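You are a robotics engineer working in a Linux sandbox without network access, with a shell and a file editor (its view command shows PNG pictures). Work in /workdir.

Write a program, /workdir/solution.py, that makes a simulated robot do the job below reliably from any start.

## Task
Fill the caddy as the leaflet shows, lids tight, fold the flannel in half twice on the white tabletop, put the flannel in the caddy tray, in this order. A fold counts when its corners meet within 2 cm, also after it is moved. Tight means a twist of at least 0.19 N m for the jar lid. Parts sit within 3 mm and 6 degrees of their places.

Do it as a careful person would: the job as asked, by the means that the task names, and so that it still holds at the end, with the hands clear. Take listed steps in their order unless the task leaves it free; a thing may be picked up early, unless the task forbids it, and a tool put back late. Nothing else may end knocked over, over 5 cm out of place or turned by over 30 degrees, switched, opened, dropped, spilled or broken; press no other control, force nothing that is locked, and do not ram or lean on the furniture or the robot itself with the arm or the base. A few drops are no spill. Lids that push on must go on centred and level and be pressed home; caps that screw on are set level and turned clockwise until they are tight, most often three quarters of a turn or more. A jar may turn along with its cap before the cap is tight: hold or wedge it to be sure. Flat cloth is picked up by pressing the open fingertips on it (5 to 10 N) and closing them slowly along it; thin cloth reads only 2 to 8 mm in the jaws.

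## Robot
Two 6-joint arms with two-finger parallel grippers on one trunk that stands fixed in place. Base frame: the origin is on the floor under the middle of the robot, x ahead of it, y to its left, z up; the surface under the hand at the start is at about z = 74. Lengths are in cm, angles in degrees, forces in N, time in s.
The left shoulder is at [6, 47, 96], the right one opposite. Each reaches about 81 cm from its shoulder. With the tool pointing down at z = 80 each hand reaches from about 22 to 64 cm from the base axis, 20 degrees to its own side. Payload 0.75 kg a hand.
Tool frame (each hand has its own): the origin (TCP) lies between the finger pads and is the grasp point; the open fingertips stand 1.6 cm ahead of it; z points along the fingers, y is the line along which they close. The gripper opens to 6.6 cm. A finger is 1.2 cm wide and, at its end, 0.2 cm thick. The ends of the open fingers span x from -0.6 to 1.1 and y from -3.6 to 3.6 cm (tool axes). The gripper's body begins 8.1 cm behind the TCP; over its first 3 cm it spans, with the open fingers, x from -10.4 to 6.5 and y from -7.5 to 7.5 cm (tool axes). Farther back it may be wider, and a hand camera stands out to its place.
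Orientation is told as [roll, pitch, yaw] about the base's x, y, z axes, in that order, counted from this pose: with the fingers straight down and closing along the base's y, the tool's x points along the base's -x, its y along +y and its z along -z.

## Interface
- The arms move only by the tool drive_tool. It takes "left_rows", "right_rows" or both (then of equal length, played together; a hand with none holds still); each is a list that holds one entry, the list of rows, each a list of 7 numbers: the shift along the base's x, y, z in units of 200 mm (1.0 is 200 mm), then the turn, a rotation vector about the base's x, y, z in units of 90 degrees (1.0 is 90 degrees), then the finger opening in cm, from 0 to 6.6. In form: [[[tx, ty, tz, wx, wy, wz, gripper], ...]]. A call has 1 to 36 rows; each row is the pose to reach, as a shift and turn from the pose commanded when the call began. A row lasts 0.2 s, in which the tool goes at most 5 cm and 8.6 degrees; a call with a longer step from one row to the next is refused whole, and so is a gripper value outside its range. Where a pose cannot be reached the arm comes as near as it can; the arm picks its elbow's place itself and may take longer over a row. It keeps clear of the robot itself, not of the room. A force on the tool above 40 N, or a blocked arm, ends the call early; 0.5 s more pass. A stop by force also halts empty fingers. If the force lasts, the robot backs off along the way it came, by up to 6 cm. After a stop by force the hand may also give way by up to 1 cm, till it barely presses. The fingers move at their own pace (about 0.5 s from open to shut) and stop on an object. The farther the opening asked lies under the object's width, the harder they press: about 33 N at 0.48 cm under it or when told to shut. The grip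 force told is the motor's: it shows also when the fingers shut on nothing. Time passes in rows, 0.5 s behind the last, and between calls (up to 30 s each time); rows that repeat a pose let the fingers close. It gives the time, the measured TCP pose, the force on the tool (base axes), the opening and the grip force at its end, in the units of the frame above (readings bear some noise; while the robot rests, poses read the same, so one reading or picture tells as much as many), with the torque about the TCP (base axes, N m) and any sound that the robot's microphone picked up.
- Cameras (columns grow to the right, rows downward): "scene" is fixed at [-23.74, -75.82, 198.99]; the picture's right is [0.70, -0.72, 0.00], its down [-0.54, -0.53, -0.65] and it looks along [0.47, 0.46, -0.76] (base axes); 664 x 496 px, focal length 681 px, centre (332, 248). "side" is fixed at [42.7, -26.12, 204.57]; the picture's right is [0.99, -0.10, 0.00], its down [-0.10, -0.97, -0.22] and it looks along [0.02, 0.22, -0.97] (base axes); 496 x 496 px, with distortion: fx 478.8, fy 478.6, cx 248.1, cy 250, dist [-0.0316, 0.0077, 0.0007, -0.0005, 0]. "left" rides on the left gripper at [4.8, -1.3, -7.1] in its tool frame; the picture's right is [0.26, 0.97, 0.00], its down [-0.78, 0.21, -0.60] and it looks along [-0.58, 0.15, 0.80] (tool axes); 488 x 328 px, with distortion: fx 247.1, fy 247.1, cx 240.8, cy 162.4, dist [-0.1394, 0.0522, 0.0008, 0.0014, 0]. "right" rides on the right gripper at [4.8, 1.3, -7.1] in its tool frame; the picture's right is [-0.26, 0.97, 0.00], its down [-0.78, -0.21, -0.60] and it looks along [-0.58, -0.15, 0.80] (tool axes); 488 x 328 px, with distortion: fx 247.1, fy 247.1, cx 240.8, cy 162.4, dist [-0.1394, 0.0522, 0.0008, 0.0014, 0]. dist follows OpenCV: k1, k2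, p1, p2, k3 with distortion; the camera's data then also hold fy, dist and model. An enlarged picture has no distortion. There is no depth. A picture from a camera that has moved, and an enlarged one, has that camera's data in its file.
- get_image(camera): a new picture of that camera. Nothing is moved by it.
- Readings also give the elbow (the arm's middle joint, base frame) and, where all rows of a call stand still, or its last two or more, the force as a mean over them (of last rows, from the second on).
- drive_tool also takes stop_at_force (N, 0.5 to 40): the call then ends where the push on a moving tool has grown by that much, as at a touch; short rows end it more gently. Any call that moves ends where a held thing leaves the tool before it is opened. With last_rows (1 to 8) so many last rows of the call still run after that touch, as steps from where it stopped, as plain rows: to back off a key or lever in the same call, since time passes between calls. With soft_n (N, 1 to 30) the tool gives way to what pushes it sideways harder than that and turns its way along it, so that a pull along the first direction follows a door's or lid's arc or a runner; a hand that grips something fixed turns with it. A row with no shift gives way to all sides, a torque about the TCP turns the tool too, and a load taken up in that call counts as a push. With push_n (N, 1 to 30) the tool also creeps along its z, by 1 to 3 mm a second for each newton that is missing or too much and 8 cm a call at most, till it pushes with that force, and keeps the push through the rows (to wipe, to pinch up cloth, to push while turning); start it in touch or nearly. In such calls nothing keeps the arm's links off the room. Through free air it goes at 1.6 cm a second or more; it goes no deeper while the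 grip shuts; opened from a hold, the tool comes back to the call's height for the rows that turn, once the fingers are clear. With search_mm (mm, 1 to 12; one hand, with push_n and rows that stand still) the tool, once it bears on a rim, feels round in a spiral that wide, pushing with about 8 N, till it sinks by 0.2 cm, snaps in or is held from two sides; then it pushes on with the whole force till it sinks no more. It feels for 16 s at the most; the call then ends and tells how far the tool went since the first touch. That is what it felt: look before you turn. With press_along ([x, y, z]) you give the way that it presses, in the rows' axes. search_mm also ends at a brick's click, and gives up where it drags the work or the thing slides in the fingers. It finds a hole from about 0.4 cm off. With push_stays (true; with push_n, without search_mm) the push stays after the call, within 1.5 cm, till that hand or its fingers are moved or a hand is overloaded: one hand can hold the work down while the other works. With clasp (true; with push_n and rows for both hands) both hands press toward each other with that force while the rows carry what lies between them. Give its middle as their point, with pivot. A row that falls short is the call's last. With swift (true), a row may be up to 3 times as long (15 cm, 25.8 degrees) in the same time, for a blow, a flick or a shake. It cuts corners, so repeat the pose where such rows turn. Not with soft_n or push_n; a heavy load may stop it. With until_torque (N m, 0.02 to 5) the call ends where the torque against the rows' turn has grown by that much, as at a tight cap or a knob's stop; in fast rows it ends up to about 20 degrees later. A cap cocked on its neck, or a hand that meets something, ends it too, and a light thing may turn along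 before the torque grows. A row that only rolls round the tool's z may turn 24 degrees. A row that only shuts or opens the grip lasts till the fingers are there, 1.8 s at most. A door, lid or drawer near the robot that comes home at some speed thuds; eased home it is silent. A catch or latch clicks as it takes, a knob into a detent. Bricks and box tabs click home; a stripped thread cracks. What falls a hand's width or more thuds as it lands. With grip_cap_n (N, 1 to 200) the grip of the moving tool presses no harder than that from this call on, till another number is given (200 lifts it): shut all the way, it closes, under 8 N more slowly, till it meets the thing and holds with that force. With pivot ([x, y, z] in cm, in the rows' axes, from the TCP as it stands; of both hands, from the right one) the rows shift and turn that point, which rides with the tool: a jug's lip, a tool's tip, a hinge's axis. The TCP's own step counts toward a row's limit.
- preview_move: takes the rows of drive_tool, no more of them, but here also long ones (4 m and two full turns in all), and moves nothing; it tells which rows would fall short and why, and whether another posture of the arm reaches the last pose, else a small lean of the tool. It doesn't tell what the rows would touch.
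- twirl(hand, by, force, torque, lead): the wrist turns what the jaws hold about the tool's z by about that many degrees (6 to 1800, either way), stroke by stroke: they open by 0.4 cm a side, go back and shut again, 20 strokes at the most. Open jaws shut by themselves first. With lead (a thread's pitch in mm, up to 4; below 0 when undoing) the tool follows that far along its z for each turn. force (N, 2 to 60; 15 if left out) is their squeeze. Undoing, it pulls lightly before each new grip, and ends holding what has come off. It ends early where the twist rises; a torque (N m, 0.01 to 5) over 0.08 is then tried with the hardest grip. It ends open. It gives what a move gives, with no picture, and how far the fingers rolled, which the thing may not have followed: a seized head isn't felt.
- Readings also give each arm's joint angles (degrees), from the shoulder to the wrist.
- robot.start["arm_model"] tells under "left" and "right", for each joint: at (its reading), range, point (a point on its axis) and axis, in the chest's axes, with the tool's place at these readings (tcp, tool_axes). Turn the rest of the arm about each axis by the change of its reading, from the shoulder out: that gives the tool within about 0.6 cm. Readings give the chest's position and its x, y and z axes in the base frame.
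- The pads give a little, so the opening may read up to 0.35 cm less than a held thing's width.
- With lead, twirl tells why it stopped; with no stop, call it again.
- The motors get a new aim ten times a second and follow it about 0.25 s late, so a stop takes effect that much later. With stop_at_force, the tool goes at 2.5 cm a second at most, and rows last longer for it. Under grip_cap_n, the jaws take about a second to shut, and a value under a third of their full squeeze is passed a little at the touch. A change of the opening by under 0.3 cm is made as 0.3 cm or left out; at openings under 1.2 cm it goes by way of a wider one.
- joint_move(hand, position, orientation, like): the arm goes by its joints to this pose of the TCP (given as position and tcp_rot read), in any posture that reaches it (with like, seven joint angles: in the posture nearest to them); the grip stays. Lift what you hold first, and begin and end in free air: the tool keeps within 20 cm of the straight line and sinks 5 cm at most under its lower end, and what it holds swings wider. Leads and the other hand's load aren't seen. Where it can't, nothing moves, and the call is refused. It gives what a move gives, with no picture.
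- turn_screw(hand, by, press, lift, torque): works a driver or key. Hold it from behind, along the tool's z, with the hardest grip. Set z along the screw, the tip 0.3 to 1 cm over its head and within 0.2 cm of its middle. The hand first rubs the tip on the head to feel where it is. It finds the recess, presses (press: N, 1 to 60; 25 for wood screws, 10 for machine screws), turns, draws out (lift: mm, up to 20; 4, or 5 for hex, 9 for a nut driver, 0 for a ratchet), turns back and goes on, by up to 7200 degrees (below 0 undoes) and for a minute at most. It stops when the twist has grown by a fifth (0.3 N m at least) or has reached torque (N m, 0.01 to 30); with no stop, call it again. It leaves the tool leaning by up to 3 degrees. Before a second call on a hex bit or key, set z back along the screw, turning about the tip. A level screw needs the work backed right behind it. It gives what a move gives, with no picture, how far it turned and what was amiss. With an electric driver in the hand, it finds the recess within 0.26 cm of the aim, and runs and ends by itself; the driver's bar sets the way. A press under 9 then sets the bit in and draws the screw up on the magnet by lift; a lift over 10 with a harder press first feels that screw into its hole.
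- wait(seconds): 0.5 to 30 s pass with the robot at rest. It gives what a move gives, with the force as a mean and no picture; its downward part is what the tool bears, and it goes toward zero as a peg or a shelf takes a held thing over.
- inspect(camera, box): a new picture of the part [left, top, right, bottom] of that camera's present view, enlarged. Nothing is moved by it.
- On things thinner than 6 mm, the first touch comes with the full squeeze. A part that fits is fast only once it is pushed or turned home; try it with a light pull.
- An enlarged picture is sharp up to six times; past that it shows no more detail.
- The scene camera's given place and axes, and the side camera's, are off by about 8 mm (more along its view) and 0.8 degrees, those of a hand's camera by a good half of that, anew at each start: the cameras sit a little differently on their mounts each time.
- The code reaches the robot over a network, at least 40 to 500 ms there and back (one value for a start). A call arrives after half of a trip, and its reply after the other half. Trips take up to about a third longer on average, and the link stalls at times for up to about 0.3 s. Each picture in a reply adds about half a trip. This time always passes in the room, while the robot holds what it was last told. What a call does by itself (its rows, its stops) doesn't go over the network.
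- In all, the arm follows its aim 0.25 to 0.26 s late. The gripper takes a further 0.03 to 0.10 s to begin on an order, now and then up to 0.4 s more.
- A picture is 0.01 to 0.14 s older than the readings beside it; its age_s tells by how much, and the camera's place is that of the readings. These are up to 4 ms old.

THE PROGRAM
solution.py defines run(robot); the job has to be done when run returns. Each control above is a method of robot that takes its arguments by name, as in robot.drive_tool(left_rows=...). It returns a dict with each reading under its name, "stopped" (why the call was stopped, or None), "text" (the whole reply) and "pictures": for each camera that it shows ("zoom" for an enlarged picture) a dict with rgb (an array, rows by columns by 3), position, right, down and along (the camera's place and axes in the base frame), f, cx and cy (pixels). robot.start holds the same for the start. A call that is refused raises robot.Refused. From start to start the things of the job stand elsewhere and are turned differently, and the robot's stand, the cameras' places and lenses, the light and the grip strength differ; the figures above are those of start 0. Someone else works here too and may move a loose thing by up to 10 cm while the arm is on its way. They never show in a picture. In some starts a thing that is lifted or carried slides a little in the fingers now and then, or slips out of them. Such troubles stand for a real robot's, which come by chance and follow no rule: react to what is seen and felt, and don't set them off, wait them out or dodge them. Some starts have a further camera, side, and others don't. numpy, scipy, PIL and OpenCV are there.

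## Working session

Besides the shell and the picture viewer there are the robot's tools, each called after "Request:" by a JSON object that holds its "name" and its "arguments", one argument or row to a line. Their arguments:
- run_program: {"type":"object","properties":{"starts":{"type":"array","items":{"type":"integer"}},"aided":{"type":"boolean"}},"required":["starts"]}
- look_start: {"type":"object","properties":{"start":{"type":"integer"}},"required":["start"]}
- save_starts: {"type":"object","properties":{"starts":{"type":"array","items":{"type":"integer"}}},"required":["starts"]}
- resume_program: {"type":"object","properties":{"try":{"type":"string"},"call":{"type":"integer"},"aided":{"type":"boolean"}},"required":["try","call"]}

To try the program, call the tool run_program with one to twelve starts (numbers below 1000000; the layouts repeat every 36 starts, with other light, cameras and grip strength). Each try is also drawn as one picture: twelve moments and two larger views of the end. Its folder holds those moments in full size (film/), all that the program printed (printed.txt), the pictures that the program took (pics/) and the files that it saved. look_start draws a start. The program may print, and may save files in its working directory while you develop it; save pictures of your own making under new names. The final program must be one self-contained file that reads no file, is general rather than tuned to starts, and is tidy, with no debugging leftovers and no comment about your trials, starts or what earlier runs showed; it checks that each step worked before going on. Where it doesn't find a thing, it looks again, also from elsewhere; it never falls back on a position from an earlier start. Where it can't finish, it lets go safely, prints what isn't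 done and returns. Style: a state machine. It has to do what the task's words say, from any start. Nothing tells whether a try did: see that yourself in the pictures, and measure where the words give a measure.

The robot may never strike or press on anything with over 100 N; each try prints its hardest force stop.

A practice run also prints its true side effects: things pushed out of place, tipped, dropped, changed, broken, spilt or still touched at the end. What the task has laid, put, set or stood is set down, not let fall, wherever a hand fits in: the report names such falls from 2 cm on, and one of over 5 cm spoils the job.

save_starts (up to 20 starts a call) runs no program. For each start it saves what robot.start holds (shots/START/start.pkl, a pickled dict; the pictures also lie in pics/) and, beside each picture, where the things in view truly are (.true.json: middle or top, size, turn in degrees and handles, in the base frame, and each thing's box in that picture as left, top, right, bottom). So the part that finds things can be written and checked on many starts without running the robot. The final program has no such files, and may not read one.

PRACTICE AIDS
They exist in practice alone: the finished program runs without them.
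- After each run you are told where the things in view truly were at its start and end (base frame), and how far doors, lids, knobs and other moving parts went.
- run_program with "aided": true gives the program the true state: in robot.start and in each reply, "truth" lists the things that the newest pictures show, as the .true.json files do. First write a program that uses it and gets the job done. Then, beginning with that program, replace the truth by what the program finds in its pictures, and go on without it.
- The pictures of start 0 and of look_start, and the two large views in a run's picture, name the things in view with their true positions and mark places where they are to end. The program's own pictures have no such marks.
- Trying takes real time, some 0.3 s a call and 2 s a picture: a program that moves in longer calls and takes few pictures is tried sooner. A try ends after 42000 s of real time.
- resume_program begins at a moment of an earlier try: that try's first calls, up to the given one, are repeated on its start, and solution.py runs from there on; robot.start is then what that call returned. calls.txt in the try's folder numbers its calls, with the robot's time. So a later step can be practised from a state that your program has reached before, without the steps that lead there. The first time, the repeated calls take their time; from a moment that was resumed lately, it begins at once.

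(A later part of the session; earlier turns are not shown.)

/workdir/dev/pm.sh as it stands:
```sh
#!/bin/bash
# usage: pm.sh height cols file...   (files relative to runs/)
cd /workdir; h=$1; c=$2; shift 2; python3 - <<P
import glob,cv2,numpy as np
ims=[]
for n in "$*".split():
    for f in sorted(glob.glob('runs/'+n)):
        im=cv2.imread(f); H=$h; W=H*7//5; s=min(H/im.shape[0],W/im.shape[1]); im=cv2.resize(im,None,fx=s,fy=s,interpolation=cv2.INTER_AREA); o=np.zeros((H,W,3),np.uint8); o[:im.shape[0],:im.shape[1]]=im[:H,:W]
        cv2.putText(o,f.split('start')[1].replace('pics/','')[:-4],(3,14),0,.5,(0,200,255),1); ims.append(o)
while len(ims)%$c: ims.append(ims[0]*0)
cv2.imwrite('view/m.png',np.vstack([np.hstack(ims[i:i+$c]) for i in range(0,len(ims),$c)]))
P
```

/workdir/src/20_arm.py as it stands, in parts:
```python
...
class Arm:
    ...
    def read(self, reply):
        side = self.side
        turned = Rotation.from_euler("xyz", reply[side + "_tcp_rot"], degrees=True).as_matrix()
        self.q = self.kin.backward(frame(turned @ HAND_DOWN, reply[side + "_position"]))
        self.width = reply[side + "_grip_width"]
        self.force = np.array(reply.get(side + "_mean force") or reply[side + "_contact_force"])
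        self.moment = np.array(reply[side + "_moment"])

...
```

```bash
cd /workdir && cat src/30_view.py src/37_parts.py
```

```text
# ---------------------------------------------------------------- pictures

# Ranges of log(red/green), log(blue/green) and brightness, with the tabletop as white.
ANY = (-9.0, 9.0)
MATERIALS = {
    "walnut": ((0.14, 0.65), (-0.60, -0.04), (0.08, 0.58)),
    "light": ((-0.15, 0.17), (-0.35, 0.15), (0.26, 9.0)),
    "felt": ((-0.15, 0.13), (-0.35, 0.15), ANY),
    "table": ((-0.14, 0.14), (-0.18, 0.16), (0.36, 9.0)),
    "white": ((-0.12, 0.12), (-0.12, 0.14), (0.50, 9.0)),
    "grey": ((-0.14, 0.14), (-0.16, 0.16), (0.18, 0.95)),
    "shade": ((-0.14, 0.14), (-0.16, 0.16), (0.20, 9.0)),
    "black": ((-0.30, 0.25), (-0.30, 0.35), (-9.0, 0.27)),
    "teal": ((-9.0, -0.13), (-0.22, 0.30), ANY),
    "deep teal": ((-9.0, -0.40), (-0.22, 0.30), ANY),
    "blue": ((-9.0, 0.06), (0.12, 9.0), ANY),
    "deep blue": ((-9.0, -0.18), (0.38, 9.0), ANY),
    "red": ((0.55, 9.0), (-0.30, 0.25), ANY),
    "yellow": ((-0.05, 0.42), (-9.0, -0.27), (0.33, 9.0)),
    "deep yellow": ((-0.05, 0.55), (-9.0, -0.80), (0.25, 9.0)),
    "beech": ((0.10, 0.40), (-0.78, -0.24), (0.42, 9.0)),
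    "purple": ((0.14, 0.80), (0.22, 1.10), ANY),
}


def given_pose(picture):
    u, _, v = np.linalg.svd(np.stack([picture["right"], picture["down"], picture["along"]], 1))
    return frame(u @ v, picture["position"])


def sample(image, uv):
    """Bilinear lookup at pixel coordinates of any shape; zero outside the picture."""
    flat = np.asarray(uv, np.float32).reshape(-1, 2)
    grid = np.resize(flat, (len(flat) // 1024 + 1, 1024, 2)) if len(flat) else np.zeros((1, 1, 2), np.float32)
    values = cv2.remap(image, grid[..., 0], grid[..., 1], cv2.INTER_LINEAR)
    return values.reshape(-1, *image.shape[2:])[:len(flat)].reshape(uv.shape[:-1] + image.shape[2:])


def white_of(rgb):
    """The colour of the tabletop: the common colour among the bright, unclipped pixels."""
    pixels = cv2.GaussianBlur(rgb.astype(np.float32), (0, 0), 1.5)[::3, ::3].reshape(-1, 3)
    pixels = pixels[(pixels.max(1) < 245) & (pixels.min(1) > 10)]
    pixels = pixels[pixels.min(1) >= np.percentile(pixels.min(1), 88)]
    blueness = pixels[:, 2] / pixels[:, 0]
    return np.median((pixels / pixels[:, 1:2])[blueness >= np.percentile(blueness, 40)], axis=0)


class View:
    """A white-balanced picture with its camera's lens and pose."""

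    def __init__(self, picture, pose, white):
        self.pose = pose
        self.focal = np.array([picture["f"], picture.get("fy", picture["f"])])
        self.centre = np.array([picture["cx"], picture["cy"]]) - 0.5
        self.dist = np.array(picture.get("dist", np.zeros(5)), float)
        image = cv2.GaussianBlur(picture["rgb"].astype(np.float32), (0, 0), 0.7) / white.astype(np.float32)
        self.image = image / max(float(np.percentile(image[..., 1], 92)), 100.0)
        self.size = np.array(image.shape[1::-1])
        logs = np.log(cv2.GaussianBlur(self.image, (0, 0), 0.7) + 0.03)
        self.features = (logs[..., 0] - logs[..., 1], logs[..., 2] - logs[..., 1], self.image[..., 1])
        self.clear = np.ones(image.shape[:2], np.float32)
        self.maps = {}

    @property
    def eye(self):
        return self.pose[:3, 3]

    def material(self, name):
        """For each pixel, how well (0 to 1) its colour fits the material."""
        if name not in self.maps:
            fit = np.ones_like(self.clear)
            for feature, (low, high) in zip(self.features, MATERIALS[name]):
                fit *= np.clip(np.minimum(feature - low, high - feature) / 0.08 + 0.5, 0, 1)
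            if name == "shade":
                fit *= np.clip(self.dimness() / 0.1 - 1.0, 0, 1)
            self.maps[name] = fit
        return self.maps[name]

    def dimness(self):
        """By what share each pixel is darker than the tabletop around it."""
        span = int(np.clip(7.0 * self.focal[0] / max(self.eye[2] - TABLE_Z, 5.0), 15, 250))
        green = self.image[..., 1]
        return 1 - green / (cv2.morphologyEx(green, cv2.MORPH_CLOSE, np.ones((span, span), np.uint8)) + 1e-3)

    def image_of(self, local):
        """Pixel coordinates of points given in the camera's own frame."""
        flat = local[..., :2] / np.maximum(local[..., 2:], 0.3)
        if self.dist.any():
            k1, k2, p1, p2, _ = self.dist
            x, y = flat[..., 0], flat[..., 1]
            r2 = np.minimum(x * x + y * y, 2.5)
            radial = 1 + r2 * (k1 + r2 * k2)
            flat = np.stack([x * radial + 2 * p1 * x * y + p2 * (r2 + 2 * x * x),
                             y * radial + p1 * (r2 + 2 * y * y) + 2 * p2 * x * y], -1)
        return flat * self.focal + self.centre

    def project(self, points):
        return self.image_of(carry(inverse(self.pose), points))

    def rays(self, uv):
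        """Unit directions, in the base frame, through pixels."""
        flat = ((np.asarray(uv, float) - self.centre) / self.focal).reshape(-1, 1, 2)
        if self.dist.any() and len(flat):
            flat = cv2.undistortPoints(flat, np.eye(3), self.dist)
        flat = flat.reshape(*np.shape(uv)[:-1], 2)
        return unit(np.concatenate([flat, np.ones_like(flat[..., :1])], -1) @ self.pose[:3, :3].T)

    def on_level(self, uv, z):
        rays = self.rays(uv)
        return self.eye + rays * ((z - self.eye[2]) / np.minimum(rays[..., 2:], -1e-3))

    def hide(self, points, margin=2):
        """Rule out the pixels covered by the convex hull of the points."""
        local = carry(inverse(self.pose), points)
        local = local[local[:, 2] > 0.5]
        if len(local) > 2:
            corners = local[cv2.convexHull((local[:, :2] / local[:, 2:]).astype(np.float32), returnPoints=False)[:, 0]]
            border = np.linspace(corners, np.roll(corners, -1, axis=0), 8, axis=1).reshape(-1, 3)
            outline = np.round(np.clip(self.image_of(border), -3000, 3000)).astype(np.int32)
            cv2.fillPoly(self.clear, [outline], 0)
            cv2.polylines(self.clear, [outline], True, 0, 2 * margin)


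# Points on a model's edges, the way each edge runs and faces, and the materials on its two sides.
Edges = namedtuple("Edges", "points along outward inner outer")
Matches = namedtuple("Matches", "view points targets normals expected")


def edge_pixels(view, pose, edges):
    """Where the edges lie in the picture, and their normals there."""
    uv, ahead, aside = (view.project(carry(pose, edges.points + step))
                        for step in (0, 0.02 * edges.along, 0.02 * edges.outward))
    normals = unit(ahead - uv)[:, ::-1] * [1, -1]
    return uv, normals * np.sign(((aside - uv) * normals).sum(1, keepdims=True))


def side_fit(view, names, others, uv):
    """How well the pixels fit each edge's material; for a background, how badly the other side's."""
    fit = np.ones(uv.shape[:-1], np.float32)
    for name, other in set(zip(names, others)):
        rows = (names == name) & (others == other)
        if name:
            fit[rows] = sample(view.material(name), uv[rows])
        elif other not in ("white", "grey"):
            fit[rows] = 1 - sample(view.material(other), uv[rows])
    return fit * sample(view.clear, uv)


def match_edges(view, pose, edges, reach):
    """Search across each edge, up to reach pixels, for the change between its two materials."""
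    uv, normals = edge_pixels(view, pose, edges)
    offsets = np.arange(-reach - 3, reach + 3.1, 0.5)
    line = uv[:, None] + offsets[:, None] * normals[:, None]
    colours = sample(view.image, line)
    change = length(colours[:, 8:-4] - colours[:, 4:-8])
    fit = (side_fit(view, edges.inner, edges.outer, line[:, :-12])
           * side_fit(view, edges.outer, edges.inner, line[:, 12:]))
    brighter = 1 * (edges.inner == "white") - 1 * (edges.outer == "white")
    fit *= (colours[:, 4:-8, 1] - colours[:, 8:-4, 1]) * brighter[:, None] >= 0
    offsets = offsets[6:-6]
    peaks = np.zeros(change.shape, bool)
    peaks[:, 1:-1] = (change[:, 1:-1] >= change[:, :-2]) & (change[:, 1:-1] > change[:, 2:])
    strength = change * fit * peaks
    score = (np.minimum(strength, 0.15) + 0.1 * strength) * np.exp(-0.5 * (offsets / reach) ** 2)
    rows, best = np.arange(len(uv)), np.clip(score.argmax(1), 1, len(offsets) - 2)
    a, b, c = (change[rows, best + k] for k in (-1, 0, 1))
    found = offsets[best] + 0.5 * np.clip(0.5 * (a - c) / np.minimum(a - 2 * b + c, -1e-6), -1, 1)
    visible = sample(view.clear, line[:, len(line[0]) // 2 + np.array([-6, 6])]).min(1) > 0.9
    good = (strength[rows, best] > 0.035) & visible
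    return Matches(view, edges.points[good], (uv + found[:, None] * normals)[good], normals[good],
                   int(visible.sum()))


def misses(matches, pose):
    """Distances, in pixels, from the model's edges to those found."""
    return ((matches.view.project(carry(pose, matches.points)) - matches.targets) * matches.normals).sum(1)


def best_shift(view, pose, edges, reach):
    """The shift in pixels, up to reach, at which the edges fit the picture best."""
    uv, normals = edge_pixels(view, pose, edges)
    steps = np.linspace(-reach, reach, 31)
    shifts = np.stack(np.meshgrid(steps, steps), -1).reshape(-1, 2)
    gap = max(3.0, reach / 10)
    inner = side_fit(view, edges.inner, edges.outer, (uv - gap * normals)[:, None] + shifts)
    outer = side_fit(view, edges.outer, edges.inner, (uv + gap * normals)[:, None] + shifts)
    step = length(np.subtract(*(sample(view.image, (uv + side * gap * normals)[:, None] + shifts) for side in (-1, 1))))
    return shifts[(inner * outer * np.minimum(step, 0.25)).sum(0).argmax()]


Fit = namedtuple("Fit", "pose values spread information support count")


def fit_model(views, edges_of, pose_of, spread, reaches=(8, 5, 3, 2), values=None):
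    """Fit a model's edges to pictures.

    pose_of(values) is the model's pose; each value is zero give or take its
    spread. support is the share of the edges in sight that were found in place.
    """
    spread = np.asarray(spread, float)
    values = np.zeros(len(spread)) if values is None else np.array(values, float)
    for reach in reaches:
        pose = pose_of(values)
        found = [match_edges(view, pose, edges_of(view, pose), reach) for view in views]
        width = max(0.6, reach / 4)
        for _ in range(4):
            miss, *moved = (np.concatenate([misses(m, pose_of(values + step)) for m in found])
                            for step in np.vstack([0 * spread, 1e-3 * np.eye(len(spread))]))
            slopes = (np.array(moved) - miss).T / 1e-3
            weights = 1 / (1 + (miss / width) ** 2) / (1.0 + width) ** 2
            information = slopes.T @ (slopes * weights[:, None])
            total = information + np.diag(spread ** -2.0)
            values = values - np.linalg.solve(total, slopes.T @ (weights * miss) + values / spread ** 2)
    count = int((np.abs(miss) < 1.2).sum())
    return Fit(pose_of(values), values, np.sqrt(np.diag(np.linalg.inv(total))), information,
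               count / max(1, sum(m.expected for m in found)), count)
# ---------------------------------------------------------------- the loose parts

class Part:
    """A round part, described from the middle of its foot upward.

    Each entry of the profile is a radius, a height and the material of the
    surface up to the next entry (None where its look varies). The fingertips
    hold it at the height hold, where the jaws read width.
    """

    def __init__(self, name, colour, hold, width, *profile):
        self.name, self.colour, self.hold, self.width = name, colour, hold, width
        self.radii, self.heights = np.array([entry[:2] for entry in profile], float).T
        self.heights += 1e-3 * np.arange(len(profile))
        self.materials = np.array([entry[2] or "?" for entry in profile[:-1]] + [""])
        self.radius, self.top = self.radii.max(), self.heights.max()
        levels = np.linspace(0, len(profile) - 1, 4 * len(profile) - 3)
        rings = {(round(np.interp(k, range(len(profile)), self.radii), 1),
                  round(2 * np.interp(k, range(len(profile)), self.heights)) / 2) for k in levels}
        self.skin = np.vstack([with_height(circle(round(5 * r) + 4) * r, min(z, self.top)) for r, z in sorted(rings)])
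        self.outline = np.vstack([with_height(circle(10) * 1.06 * r, z)
                                  for r, z in zip(self.radii, self.heights) if r > 0.5])

    def first_hit(self, eye, points):
        """For rays from the eye: where they meet the part (1 is at the point), and what material."""
        rise, way = np.diff(self.heights), (points - eye)[:, None]
        slope = np.diff(self.radii) / rise
        r0, r1 = self.radii[:-1] + slope * (eye[2] - self.heights[:-1]), slope * way[..., 2]
        a, b = (way[..., :2] ** 2).sum(-1) - r1 ** 2, way[..., :2] @ eye[:2] - r0 * r1
        square = b * b - a * (eye[:2] @ eye[:2] - r0 ** 2)
        far = (np.multiply.outer([-1, 1], np.sqrt(np.maximum(square, 0))) - b) / np.where(a == 0, 1e-9, a)
        share = (eye[2] + far * way[..., 2] - self.heights[:-1]) / rise
        far = np.where((square >= 0) & (share >= 0) & (share <= 1), far, np.inf).min(0)
        return far.min(1), self.materials[np.where(np.isfinite(far.min(1)), far.argmin(1), -1)]

    def contours(self, eye):
        """Points, with their tangents, on the profile's circles and on the outlines of its walls."""
        points, along = [], []
        for k, (r, z) in enumerate(zip(self.radii, self.heights)):
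            if r > 0.2:
                ring = circle(round(16 * r) + 16)
                points.append(with_height(ring * r, z))
                along.append(np.cross(UP, with_height(ring, 0.0)))
            if k and abs(z - self.heights[k - 1]) > 0.4:
                slope = (r - self.radii[k - 1]) / (z - self.heights[k - 1])
                cosine = (r + slope * (eye[2] - z)) / max(length(eye[:2]), 1e-6)
                for side in (-1, 1) if abs(cosine) < 1 else ():
                    out = toward(heading(eye) + side * math.acos(cosine))
                    ends = out * self.radii[k - 1:k + 1, None] + UP * self.heights[k - 1:k + 1, None]
                    line = np.linspace(*ends, round(3 * length(ends[1] - ends[0])) + 3)[1:-1]
                    points.append(line)
                    along.append(np.tile(unit(ends[1] - ends[0]), (len(line), 1)))
        return np.vstack(points), np.vstack(along)

    def edges(self, view, pose, lowest=0.0):
        """The part's edges, from that height up, that this camera can see."""
        eye = carry(inverse(pose), view.eye)
        points, along = self.contours(eye)
        across, distance = unit(np.cross(along, points - eye)), length(points - eye)
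        pixel = across * (distance / view.focal[0])[:, None]
        (inner, outer), further = ([self.first_hit(eye, points + side * step * pixel)[1] for side in (-1, 1)]
                                   for step in (0.2, 1.2))
        keep = (((self.first_hit(eye, points)[0] - 1) * distance > -0.1) & (inner != outer)
                & (inner == further[0]) & (outer == further[1]) & (inner != "?") & (outer != "?")
                & (points[:, 2] >= lowest))
        swap = inner == ""
        return Edges(points[keep], along[keep], np.where(swap[:, None], -across, across)[keep],
                     np.where(swap, outer, inner)[keep], np.where(swap, inner, outer)[keep])


JAR = Part("jar", "shade", 2.8, 5.2,
           (0, 0, "grey"), (2.52, 0, "grey"), (2.6, 0.1, "grey"), (2.6, 4.35, "white"), (2.42, 4.6, "grey"),
           (2.42, 5.6, "white"), (2.17, 5.6, "grey"), (2.17, 0.3, "grey"), (0, 0.3, None))
SIEVE = Part("sieve", "red", 3.8, 1.36,
             (0, 0, "red"), (1.85, 0, "red"), (1.93, 1.4, "red"), (1.8, 1.47, "red"), (0.3, 0.3, "red"),
             (0.3, 3.45, "red"), (0.68, 3.45, "red"), (0.68, 4.6, "red"), (0.58, 4.7, "red"), (0, 4.7, None))
LID = Part("lid", "deep teal", 0.35, 5.6,
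           (0, 0, "teal"), (2.8, 0, "teal"), (2.8, 1.4, "teal"), (2.7, 1.5, "teal"), (0, 1.5, None))
BOTTLE = Part("bottle", "deep blue", 4.6, 3.2,
              (0, 0, "blue"), (1.5, 0, "blue"), (1.6, 0.12, "blue"), (1.6, 2.9, None), (1.6, 5.9, "blue"),
              (1.6, 6.9, "blue"), (1.48, 7.25, "blue"), (1.15, 7.55, "blue"), (0.8, 7.6, "light"),
              (0.8, 8.3, "light"), (0.3, 8.3, "light"), (0.24, 9.0, "light"), (0, 9.0, None))
CAP = Part("cap", "deep yellow", 0.45, 2.2,
           (0, 0, "yellow"), (1.1, 0, "yellow"), (1.1, 1.78, "yellow"), (0.98, 1.9, "yellow"), (0, 1.9, None))
LOUPE = Part("loupe", "black", 3.2, 4.1,
             (0, 0, "black"), (1.5, 0, "black"), (1.5, 1.75, None), (1.5, 2.25, "black"), (1.52, 2.4, "black"),
             (2.05, 4.3, "black"), (2.0, 4.4, "black"), (1.85, 4.4, None), (0, 1.0, None))
BRUSH = Part("brush", "beech", 3.4, 1.6,
             (0, 0, "beech"), (0.7, 0, "beech"), (0.8, 0.15, "beech"), (0.8, 5.4, "beech"), (0.68, 5.85, None),
             (0.66, 7.15, "black"), (0.82, 9.0, "black"), (0, 9.1, None))
PARTS = (JAR, SIEVE, LID, BOTTLE, CAP, LOUPE, BRUSH)


def colour_blobs(view, part):
    """Pixel positions of patches that have the part's colour and about its size, the largest first."""
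    mask = (view.material(part.colour) * view.clear > 0.5).astype(np.uint8)
    mask = cv2.morphologyEx(mask, cv2.MORPH_CLOSE, np.ones((3, 3), np.uint8))
    _, _, stats, middles = cv2.connectedComponentsWithStats(mask)
    places = view.on_level(middles[1:], TABLE_Z + part.top / 2)
    areas = stats[1:, cv2.CC_STAT_AREA] * (length(places - view.eye) / view.focal[0]) ** 2
    whole = part.radius * (2 * part.top + math.pi * part.radius)
    return [places[k] for k in np.argsort(-areas) if 0.02 * whole < areas[k] < 2.5 * whole]


def fit_standing(view, part, place, doubt, height_doubt=0.12):
    """Fit the upright part near a place that is off by up to doubt cm."""
    pose = frame(None, place)
    reach = view.focal[0] * doubt / length(place + part.top / 2 * UP - view.eye)
    if reach > 8:
        middle = place + part.top / 2 * UP
        shift = best_shift(view, pose, part.edges(view, pose), reach)
        pose = shifted(pose, view.on_level(view.project(middle) + shift, middle[2]) - middle)
    reaches = [r for r in (12, 8, 5) if r < reach / 2] + [4, 3, 2]
    return fit_model([view], part.edges, lambda v: shifted(pose, v), [1.0, 1.0, height_doubt], reaches)


def convinces(fit, part):
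    """Whether enough of the part's edges were found; shadows easily pass for the white jar's."""
    return fit.support > (0.58 if part is JAR else 0.42) and fit.count >= (60 if part is JAR else 15)


def merit(fit):
    return fit.support * fit.count ** 0.5
```

```bash
cd /workdir && grep -E '^pick' runs/102_start4/debug.txt; sed 's/  */ /g; s/\[ /[/g' runs/102_start7/debug.txt | sed -n '3,12p;126,142p' | cut -c1-170; ls runs/102_start7/*.jpg | grep -E 'pick_jar|loupe'; dev/pm.sh 330 3 '102_start4/001_pick_jar.jpg' '102_start7/001_pick_jar.jpg' '102_start7/*done_loupe.jpg'
```

```text
pick left jar [ 1.76  0.    0.13 -1.42] fit [-0.01 -0.05 -0.15] 0.56 106
pick left jar [ 1.76  0.    0.13 -1.42] fit [-0.01 -0.04 -0.16] 0.48 90
pick left jar [ 1.76  0.    0.13 -1.42] fit [ 0.01 -0.04 -0.15] 0.51 96
pick left jar [ 1.76  0.    0.13 -1.42] fit [ 0.02 -0.03 -0.16] 0.47 91
survey left 27 18 {'cap': 7.0, 'lid': 7.7, 'loupe': 5.9, 'sieve': 6.5, 'brush': 8.6}
survey left 30 42 {'cap': 7.0, 'lid': 9.6, 'loupe': 5.9, 'sieve': 8.6, 'brush': 8.6, 'jar': 6.5, 'bottle': 5.8}
survey left 41 36 {'cap': 7.0, 'lid': 9.6, 'loupe': 5.9, 'sieve': 8.6, 'brush': 8.6, 'jar': 7.1, 'bottle': 7.0}
survey left 53 33 {'cap': 7.0, 'lid': 9.6, 'loupe': 5.9, 'sieve': 8.6, 'brush': 8.6, 'jar': 9.3, 'bottle': 7.4}
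pick left jar [1.52 0. -1.65 -1.42] fit [-0.05 -0.05 -0.13] 0.66 113
gripped 5.09 0.05 [0.18 -0.03 -0.07]
hold jar 5.09 [0.03 -0.05 0. -0.16 0.55] [0.01 0.01 0.02 0.31 0.21] 0.64 92
hold jar 5.09 [0. -0. 0. -0.22 -0.04] [0.01 0.01 0.02 0.31 0.21] 0.54 78
set_down 0.05 [-1.5 4.9 9.7]
pick right jar [1.76 0. 1.42 0.28] fit [-0.62 -1.02 0.01] 0.11 19
hold cap 2.11 [0.03 -0.01 -0.02 0. -0.09] [0.05 0.03 0.07 0.69 1.93] 1.0 25
caddy_view 4.0 0.99 221 [-0.03 0.02 -0.06 0.14 -0.12 0.39] [0.04 0.02 0.07 0.21 0.64 0.15]
high [0.1 -0.01 -0.06] [0.1 -0.4 0.38]
hold cap 2.11 [-0. -0. 0. 0.01 -0.09] [0.05 0.03 0.08 0.69 1.93] 1.0 25
low [-0.02 -0.03 -0.04 0.11 -0.07 -0.08] [0.07 0.03 0.05 0.16 0.26 0.15] 0.98 168
enter cap 0.06 -0.02 [-0.03 -0. 0.48] [0.9 0.1 4.1]
down 0.13 [0.21 0.01 0.13] [-2.5 0.5 17.7]
bear 28.0 0.0 tau -0.04 [-2.37 -0.83 16.69] [0.02 -0.02 0.18] (269.0, -125.0)
bear 37.16 0.0 tau -0.04 [-3.47 -0.6 21.28] [0.02 -0.02 0.19] (269.0, -125.0)
bear 44.02 0.0 tau -0.03 [1.18 0.14 26.21] [0.04 -0.03 0.18] (269.0, -125.0)
bear 48.41 0.0 tau -0.01 [-0.64 -0.02 30.08] [0.03 -0.03 0.17] (269.0, -125.0)
bear 50.87 0.0 tau 0.03 [-1.31 -0.38 31.16] [0.02 -0.03 0.17] (269.0, -125.0)
low [-0. -0.02 -0.05 0.12 -0. -0. ] [0.07 0.03 0.05 0.16 0.26 0.2 ] 0.87 119
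seated cap [-0.06 0.04 0.1 ] [0.16 -0.01] [0.06 0.03 0.11 1.23 1.86] 1.0 48
TRUE bottle cap [0.88 -11.99 9.4 ] [44.5, -40.9, 83.4] 0 [82.4, 84.3]
pick left loupe [1.76 0. -0.69 -1.42] fit [-0.11 -0.06 0.09] 0.81 47
gripped 3.94 0.16 [-0. -0.01 0.04]
runs/102_start7/001_pick_jar.jpg
runs/102_start7/004_pick_jar.jpg
runs/102_start7/008_pick_jar.jpg
runs/102_start7/055_pick_loupe.jpg
runs/102_start7/056_hold_loupe.jpg
runs/102_start7/057_hold_loupe.jpg
runs/102_start7/058_pick_loupe.jpg
runs/102_start7/059_hold_loupe.jpg
runs/102_start7/060_hold_loupe.jpg
runs/102_start7/061_hold_loupe.jpg
runs/102_start7/063_done_loupe.jpg
runs/102_start7/068_done_loupe.jpg
```

View /workdir/view/m.png

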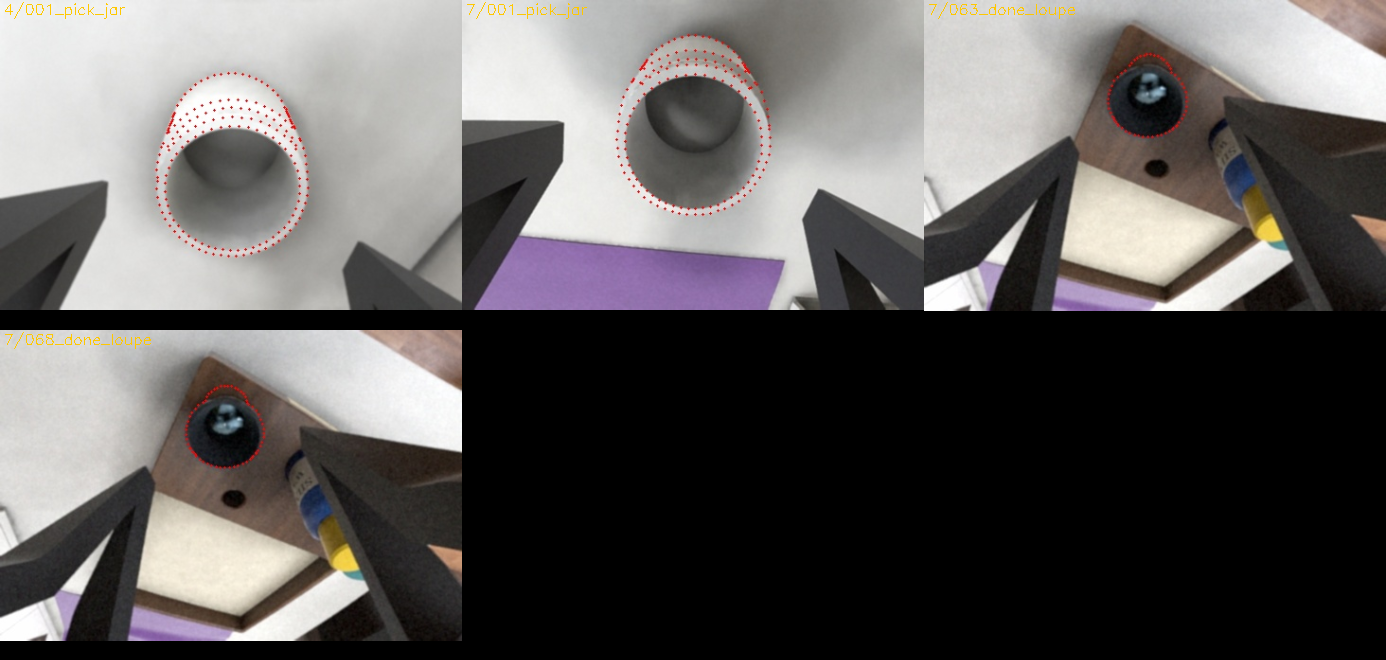

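```bash
cd /workdir && python3 - <<'EOF'
import glob,re,collections
P=collections.defaultdict(list); Sd=collections.defaultdict(list)
for f in glob.glob('runs/*/debug.txt'):
    r=int(f.split('/')[1][:3])
    if r<45: continue
    for l in open(f):
        w=l.split()
        if l.startswith('pick '): P[w[2]].append((float(w[-2]),int(w[-1])))
        if l.startswith('seated '): Sd[w[1]].append((float(w[-2]),int(w[-1])))
for k,v in P.items(): print('pick',k,len(v),sorted(v)[:12])
for k,v in Sd.items(): print('seated',k,len(v),sorted(v)[:8])
EOF
sed 's/  */ /g; s/\[ /[/g' runs/102_start5/debug.txt | grep -n -A60 'TRUE bottle cap' | grep -v survey | cut -c1-190; ls runs/102_start5/*.jpg | tail -32 | xargs -n1 basename | tr '\n' ' '
```

```text
pick jar 66 [(0.04, 7), (0.11, 19), (0.47, 89), (0.47, 91), (0.48, 90), (0.51, 96), (0.56, 106), (0.59, 106), (0.6, 106), (0.61, 107), (0.61, 115), (0.62, 113)]
pick sieve 59 [(0.03, 2), (0.47, 29), (0.5, 31), (0.55, 34), (0.63, 39), (0.73, 46), (0.79, 49), (0.79, 49), (0.81, 50), (0.81, 50), (0.81, 50), (0.81, 51)]
pick lid 67 [(0.19, 12), (0.19, 13), (0.27, 18), (0.28, 18), (0.37, 30), (0.38, 24), (0.41, 26), (0.44, 28), (0.48, 31), (0.48, 32), (0.69, 50), (0.72, 52)]
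pick bottle 41 [(0.0, 0), (0.0, 0), (0.06, 6), (0.12, 11), (0.14, 13), (0.45, 45), (0.74, 52), (0.75, 74), (0.77, 80), (0.78, 74), (0.8, 78), (0.8, 78)]
pick cap 41 [(0.0, 0), (0.21, 10), (0.51, 24), (0.85, 39), (0.85, 40), (0.85, 41), (0.89, 41), (0.89, 41), (0.89, 42), (0.93, 43), (0.94, 44), (0.94, 44)]
pick loupe 46 [(0.2, 11), (0.22, 11), (0.32, 19), (0.33, 19), (0.34, 20), (0.36, 21), (0.36, 21), (0.38, 23), (0.4, 23), (0.53, 30), (0.68, 51), (0.69, 40)]
pick brush 38 [(0.14, 12), (0.15, 13), (0.16, 14), (0.44, 37), (0.44, 37), (0.45, 38), (0.46, 39), (0.52, 44), (0.57, 48), (0.58, 49), (0.58, 49), (0.58, 52)]
seated jar 27 [(0.79, 145), (0.83, 125), (0.83, 152), (0.85, 128), (0.85, 128), (0.86, 131), (0.87, 128), (0.87, 158)]
seated sieve 25 [(0.0, 0), (0.03, 2), (0.06, 4), (0.36, 22), (0.39, 24), (0.46, 29), (1.0, 6), (1.0, 7)]
seated lid 18 [(0.93, 68), (0.93, 68), (0.95, 69), (0.95, 69), (0.95, 69), (0.95, 69), (0.95, 69), (0.96, 70)]
seated bottle 16 [(0.9, 72), (0.9, 73), (0.93, 63), (0.93, 74), (0.94, 76), (0.94, 78), (0.95, 76), (0.97, 68)]
seated cap 16 [(0.98, 47), (1.0, 47), (1.0, 47), (1.0, 47), (1.0, 47), (1.0, 48), (1.0, 48), (1.0, 48)]
seated loupe 17 [(0.02, 1), (0.4, 18), (0.41, 19), (0.42, 19), (0.44, 20), (0.46, 22), (0.46, 22), (0.47, 22)]
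seated brush 18 [(0.32, 19), (0.34, 20), (0.34, 20), (0.36, 22), (0.44, 27), (0.45, 28), (0.49, 30), (0.51, 30)]
130:TRUE bottle cap [0.73 -12.04 9.5 ] [30.7, -21.0, 83.5] 0 [82.5, 84.4]
131-pick left loupe [1.76 0. -0.68 -1.42] fit [-0.08 -0.04 0.22] 0.72 43
132-gripped 3.92 0.09 [-0.02 0.06 0.02]
133-hold loupe 3.92 [-0.03 -0.11 -0. -0.08 -0.06] [0.04 0.03 0.06 0.6 0.69] 0.7 37
134-hold loupe 3.92 [0.04 -0.03 -0.05 -0.02 -0.3 ] [0.06 0.03 0.09 0.65 1.52] 0.55 28
135-set_down 0.21 [-3.5 9.1 9.9]
136-pick right loupe [1.8 0. 1.15 0.69] fit [0.16 0.39 -0.92] 0.4 23
137-
138-TROUBLE 333 seat the loupe is not where it was [(array([29.97, 42.12, 102.21]), 5.72), (array([26.92, 0.25, 82.07]), 6.6)]
139-TRUE eye loupe [-19.13 -20.73 2.3 ] [26.7, 0.3, 76.3] 0 [74.1, 78.5]
152-
153-TROUBLE 367 hand_over no way to hand the loupe over [(array([47.98, 33.19, 100.4 ]), 5.72), (array([27.8 , -49.81, 101.99]), 6.6)]
154-TRUE eye loupe [-19.13 -20.73 2.3 ] [26.7, 0.3, 76.3] 0 [74.1, 78.5]
161-pick right loupe [1.8 0. 1.15 0.69] fit [0.25 0.41 -0.94] 0.38 23
162-
163-TROUBLE 387 seat the loupe is not where it was [(array([48.3 , 33.09, 100.45]), 5.72), (array([26.78, 0.24, 82.02]), 6.6)]
164-TRUE eye loupe [-19.13 -20.73 2.3 ] [26.7, 0.3, 76.3] 0 [74.1, 78.5]
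177-pick left loupe [1.76 0. -1.15 -1.5 ] fit [-0.35 0.53 0.31] 0.78 46
178-gripped 3.92 0.1 [0.36 0.03 -0.11]
179-hold loupe 3.92 [-0.12 -0.07 0.15 0. 0.46] [0.06 0.04 0.09 0.66 1.47] 0.49 26
180-hold loupe 3.92 [0.07 -0.04 -0.06 -0.17 -0.39] [0.06 0.03 0.1 0.66 1.63] 0.55 28
181-set_down 0.23 [-6.3 19.7 10.2]
182-pick right loupe [1.72 0. 1.63 0.69] fit [-0.01 0.04 0.09] 0.79 46
183-gripped 3.83 0.05 [0.08 0.01 -0.14]
184-hold loupe 3.83 [0.07 0.07 0.03 0.03 -0.3 ] [0.04 0.02 0.07 0.55 1.32] 0.62 28
185-hold loupe 3.83 [-0.03 0. 0.04 -0.02 0.08] [0.05 0.02 0.07 0.57 1.38] 0.57 25
186-caddy_view 4.0 0.99 150 [0.09 -0.11 0.21 0.48 -0.4 -0.23] [0.06 0.08 0.18 0.29 0.84 0.24]
187-high [-0.3 0.04 0.15] [-0.42 -0.05 -0.07]
188-hold loupe 3.83 [-0.01 -0.01 -0. 0.05 0.14] [0.05 0.02 0.08 0.57 1.37] 0.57 25
189-low [0.07 0.02 0.05 0.03 -0.08 0.01] [0.04 0.05 0.07 0.24 0.15 0.17] 0.99 150
190-enter loupe 0.06 0.48 [0.39 0.28 1.84] [0.8 0.1 15.3]
--
201:TRUE bottle cap [0.73 -12.04 9.5 ] [30.7, -21.0, 83.5] 0 [82.5, 84.4]
202-TRUE eye loupe [6.63 -11.4 4.3 ] [30.0, -26.9, 78.3] 64 [74.7, 81.8]
203-TRUE ring brush [-57.73 -34.88 4.5 ] [21.6, 41.1, 78.5] 0 [74.0, 83.1]
046_hold_cap.jpg 047_hold_cap.jpg 048_caddy_.jpg 049_done_cap.jpg 050_caddy_.jpg 051_pick_loupe.jpg 052_hold_loupe.jpg 053_hold_loupe.jpg 054_pick_loupe.jpg 055_trouble_.jpg 056_trouble_.jpg 057_trouble_.jpg 058_trouble_.jpg 059_trouble_.jpg 060_trouble_.jpg 061_pick_loupe.jpg 062_trouble_.jpg 063_trouble_.jpg 064_trouble_.jpg 065_pick_loupe.jpg 066_hold_loupe.jpg 067_hold_loupe.jpg 068_pick_loupe.jpg 069_hold_loupe.jpg 070_hold_loupe.jpg 071_hold_loupe.jpg 072_caddy_.jpg 073_done_loupe.jpg 074_caddy_.jpg 075_trouble_.jpg 076_trouble_.jpg 077_trouble_.jpg 
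```

```bash
cd /workdir && sed 's/  */ /g; s/\[ /[/g' runs/102_start5/debug.txt | sed -n '190,196p' | cut -c1-190; dev/pm.sh 330 3 '102_start5/054*.jpg' '102_start5/068*.jpg' '102_start5/069*.jpg' '102_start5/071*.jpg' '102_start5/072*.jpg' '102_start5/073*.jpg'
```

```text
enter loupe 0.06 0.48 [0.39 0.28 1.84] [0.8 0.1 15.3]
down 0.89 [1.23 0.96 0.89] [8.2 5.1 22.1]
low [0.09 -0.01 0.04 0.02 -0.05 0.04] [0.08 0.11 0.09 0.24 0.13 0.2 ] 0.94 181
seated loupe [-0.16 0.05 -0.09] [-0.11 -0.2 ] [0.21 0.28 0.37 1.97 1.91] 0.02 1

TROUBLE 466 secure the loupe does not sit right [(array([29.96, 42.01, 102.5 ]), 5.7), (array([29.26, -27.27, 83.35]), 6.6)]
TRUE eye loupe [6.63 -11.4 4.3 ] [30.0, -26.9, 78.3] 64 [74.7, 81.8]
```

View /workdir/view/m.png

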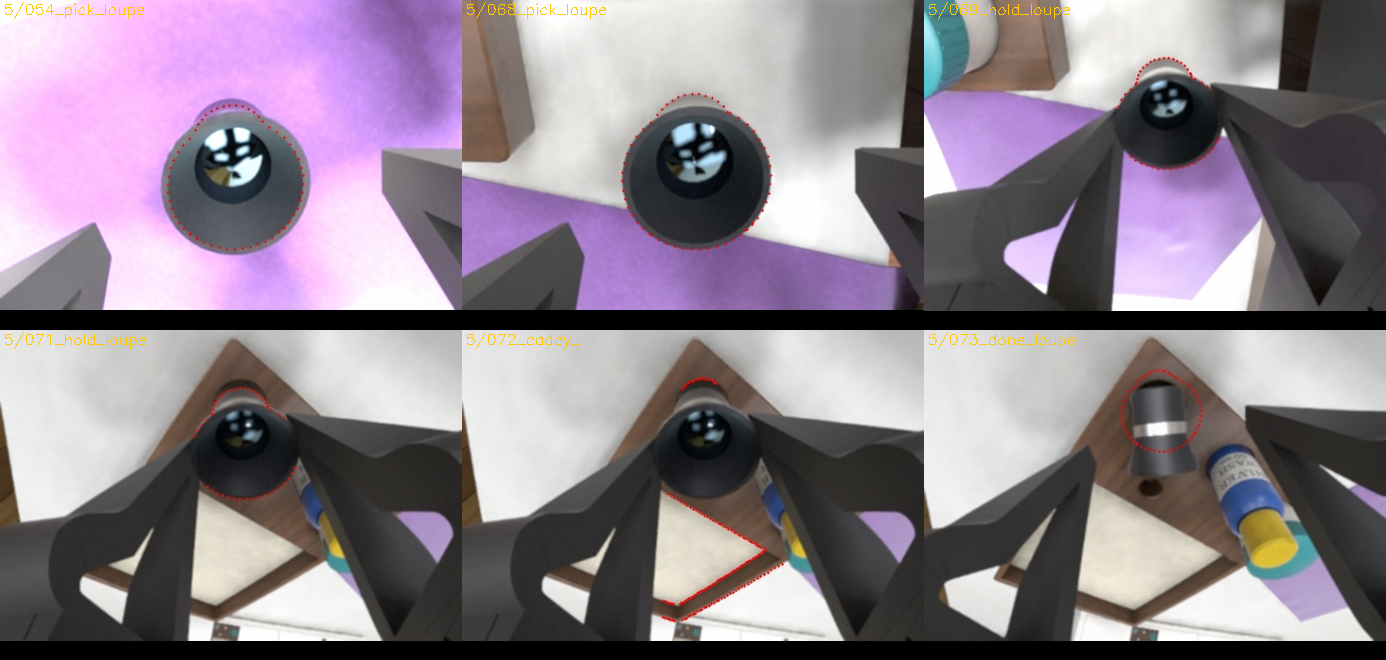

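```bash
cd /workdir && python3 - <<'EOF'
import glob,re,collections
P=collections.defaultdict(list)
for f in sorted(glob.glob('runs/*/debug.txt')):
    r=int(f.split('/')[1][:3])
    if r<40: continue
    L=open(f).read().split('\n')
    for i,l in enumerate(L):
        if l.startswith('enter '):
            w=l.replace('[',' ').replace(']',' ').split(); d=L[i+1].split()
            P[w[1]].append((float(w[3]),float(w[-1]),d[1] if d and d[0]=='down' else '-',f.split('/')[1].replace('start','')))
for k,v in P.items(): print(k,len(v),' '.join('%.2f/%.0f/%s/%s'%x for x in sorted(v)[::-1][:9]),'| min',min(v)[0],'maxF ok',max(x[1] for x in v if x[0]<.15))
EOF
cat src/35_caddy.py | head -30; cat src/40_eyes.py | sed -n 1,62p
```

```text
0.04 2 0.05/5/-0.14/048_15 0.00/3/0.03/047_15 | min 0.0 maxF ok 5.2
-0.01 1 -0.11/4/-0.24/047_15 | min -0.11 maxF ok 4.3
-0.04 1 -0.07/4/-0.18/047_15 | min -0.07 maxF ok 3.9
0.03 2 0.06/3/-0.15/048_33 -0.03/4/-0.09/047_33 | min -0.03 maxF ok 3.5
-0.18 1 -0.05/3/-0.0/047_33 | min -0.05 maxF ok 3.3
-0.05 2 -0.00/3/0.22/048_33 -0.07/2/0.11/048_15 | min -0.07 maxF ok 3.1
0.06 1 -0.02/4/0.18/048_15 | min -0.02 maxF ok 3.8
0.05 2 -0.06/3/-0.01/048_15 -0.08/4/0.07/048_33 | min -0.08 maxF ok 4.0
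-0.16 1 -0.19/4/0.07/048_15 | min -0.19 maxF ok 3.6
0.75 1 -0.00/16/-/048_15 | min -0.0 maxF ok 15.5
-0.14 1 -0.06/3/0.13/048_33 | min -0.06 maxF ok 3.2
0.65 1 -0.12/14/-/048_33 | min -0.12 maxF ok 13.7
1.0 1 -0.02/18/-/048_33 | min -0.02 maxF ok 17.6
jar 27 0.15/3/0.29/083_9 0.10/4/0.09/049_1 0.07/4/0.1/051_5 0.06/5/-0.09/083_3 0.05/4/-0.11/051_3 0.04/3/-0.01/050_3 0.03/5/0.03/050_1 0.02/4/0.09/052_1 0.02/3/0.05/050_0 | min -0.2 maxF ok 5.1
sieve 25 0.17/4/0.41/102_10 0.11/3/0.12/049_7 0.07/4/0.49/050_1 0.04/3/0.38/052_8 0.03/4/0.4/102_6 0.02/4/-0.12/049_3 0.00/4/0.48/050_3 -0.03/4/0.1/049_6 -0.04/3/0.3/052_6 | min -0.19 maxF ok 4.6
lid 27 0.51/18/-/052_7 0.51/16/-/083_0 0.51/12/-/083_9 0.48/11/-/102_5 0.48/11/-/052_6 0.46/11/-/052_9 0.37/18/-/052_3 0.33/8/-/050_5 0.27/13/-/102_10 | min 0.1 maxF ok 11.9
loupe 17 0.67/20/-/102_10 0.48/15/0.89/102_5 0.14/4/0.02/102_7 0.06/5/-0.09/083_0 0.04/4/0.01/102_8 0.03/4/0.02/083_1 0.03/2/0.01/052_7 0.02/4/0.04/102_6 0.01/4/0.12/049_6 | min -0.22 maxF ok 5.0
brush 16 0.62/23/-/052_1 0.08/3/0.0/102_7 0.07/4/0.08/052_6 0.02/4/0.15/052_8 0.02/4/0.01/102_10 0.02/4/-0.06/083_0 -0.01/4/-0.01/083_1 -0.03/4/0.05/102_6 -0.06/3/-0.01/083_3 | min -0.19 maxF ok 4.2
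bottle 16 0.20/4/0.04/052_3 0.12/3/-0.08/083_9 0.10/3/-0.06/052_6 0.07/3/-0.03/102_7 0.06/4/-0.04/102_6 0.06/3/-0.11/102_8 0.05/3/-0.12/050_0 0.01/4/-0.03/052_1 -0.01/3/-0.01/102_5 | min -0.11 maxF ok 4.6
cap 16 0.13/7/0.07/052_7 0.11/4/-0.05/052_9 0.09/4/0.03/083_3 0.05/5/0.02/102_8 0.01/4/0.12/102_6 0.01/4/0.07/052_1 0.01/3/0.09/052_6 -0.02/5/-0.08/083_0 -0.02/4/0.13/102_7 | min -0.24 maxF ok 7.4
# ---------------------------------------------------------------- the caddy

# In the caddy's own frame: origin under its middle, y from the holes toward the tray.
CADDY_HALF = np.array([10.2, 14.8])
CADDY_TOP = 2.96
HOLLOW_TOP = 2.9
CADDY_FLOOR = 0.95
HOLE_FLOOR = 0.8
TRAY_MIDDLE = np.array([0.0, 4.6])
TRAY_HALF = 9.36
HOLES = {"jar": (-6.4, -10.0, 2.62), "bottle": (0.8, -12.0, 1.63),
         "loupe": (7.4, -12.0, 1.52), "brush": (4.0, -7.0, 0.84)}


def circle(count):
    angles = np.linspace(0, 2 * math.pi, count, endpoint=False)
    return np.stack([np.cos(angles), np.sin(angles)], 1)


def rectangle(half, count):
    """Points along a rectangle's sides, with their outward normals."""
    normals = np.repeat(circle(4).round(), count, axis=0)
    slide = np.tile(np.linspace(-0.93, 0.93, count), 4)[:, None]
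    return (normals + slide * normals[:, ::-1]) * half, normals


def with_height(flat, z):
    return np.concatenate([flat, np.broadcast_to(np.asarray(z, float)[..., None], flat.shape[:-1] + (1,))], -1)


# ---------------------------------------------------------------- cameras and calibration

# Sections of a finger from its tip backward: z, lowest and highest x, thickness along y (tool axes).
FINGER = np.array([(1.6, -0.6, 0.62, 0.25), (-3.2, -1.0, 1.65, 2.4), (-4.3, -1.5, 2.2, 3.4), (-6.4, -1.5, 2.2, 4.2)])


def finger_points(width):
    """Corners of the fingers' convex pieces, in the tool frame."""
    return [np.array([(x, side * (width / 2 + y), z) for z, low, high, thick in FINGER[k:k + 2]
                      for x in (low, high) for y in (0, thick)])
            for side in (-1, 1) for k in range(len(FINGER) - 1)]


Sighting = namedtuple("Sighting", "camera q relative weight")


class Eyes:
    """Takes pictures, and keeps arms, cameras and caddy in one common frame."""

    ARM_SPREAD = np.array([1.2, 0.5, 0.5, 2.5, 2.5, 2.5, 0.35, 0.35, 0.4, 0.35, 0.35, 0.35])

    def __init__(self, rig):
        self.rig = rig
        pictures = rig.robot.start["pictures"]
        self.arms = {arm.side: arm for arm in rig.arms}
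        self.lenses = {name: View(picture, given_pose(picture), np.ones(3)) for name, picture in pictures.items()}
        self.white = {name: white_of(picture["rgb"]) for name, picture in pictures.items()}
        self.fixed = {name: given_pose(pictures[name]) for name in pictures if name not in self.arms}
        self.errors = np.zeros(24)
        self.sightings = []
        self.caddy = None

    def camera_pose(self, camera):
        arm = self.arms.get(camera)
        return arm.pose @ arm.mount if arm else self.fixed[camera]

    def look(self, camera, at=None, radius=0.0):
        """A new picture; given a point and a radius, enlarged to show that ball."""
        box = None if at is None else self.box(camera, at, radius)
        if box:
            picture = self.rig.robot.inspect(camera=camera, box=box)["pictures"]["zoom"]
        else:
            picture = self.rig.robot.get_image(camera=camera)["pictures"][camera]
        arm = self.arms.get(camera)
        if arm:
            arm.q = arm.kin.backward(given_pose(picture) @ inverse(arm.given_mount))
        view = View(picture, self.camera_pose(camera), self.white[camera])
        if arm:
            for finger in finger_points(arm.width):
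                view.hide(carry(arm.pose, finger))
        return view

    def box(self, camera, at, radius):
        lens = self.lenses[camera]
        local = carry(inverse(self.camera_pose(camera)), at)
        half = max(lens.focal[0] * radius / max(local[2], 1.0), lens.size[1] / 12)
        if half > 0.45 * lens.size[1]:
            return None
        middle = np.clip(lens.image_of(local), half, lens.size - half)
        return [int(v) for v in (*(middle - half), *(middle + half))]

    def note(self, arm, view, fit):
```

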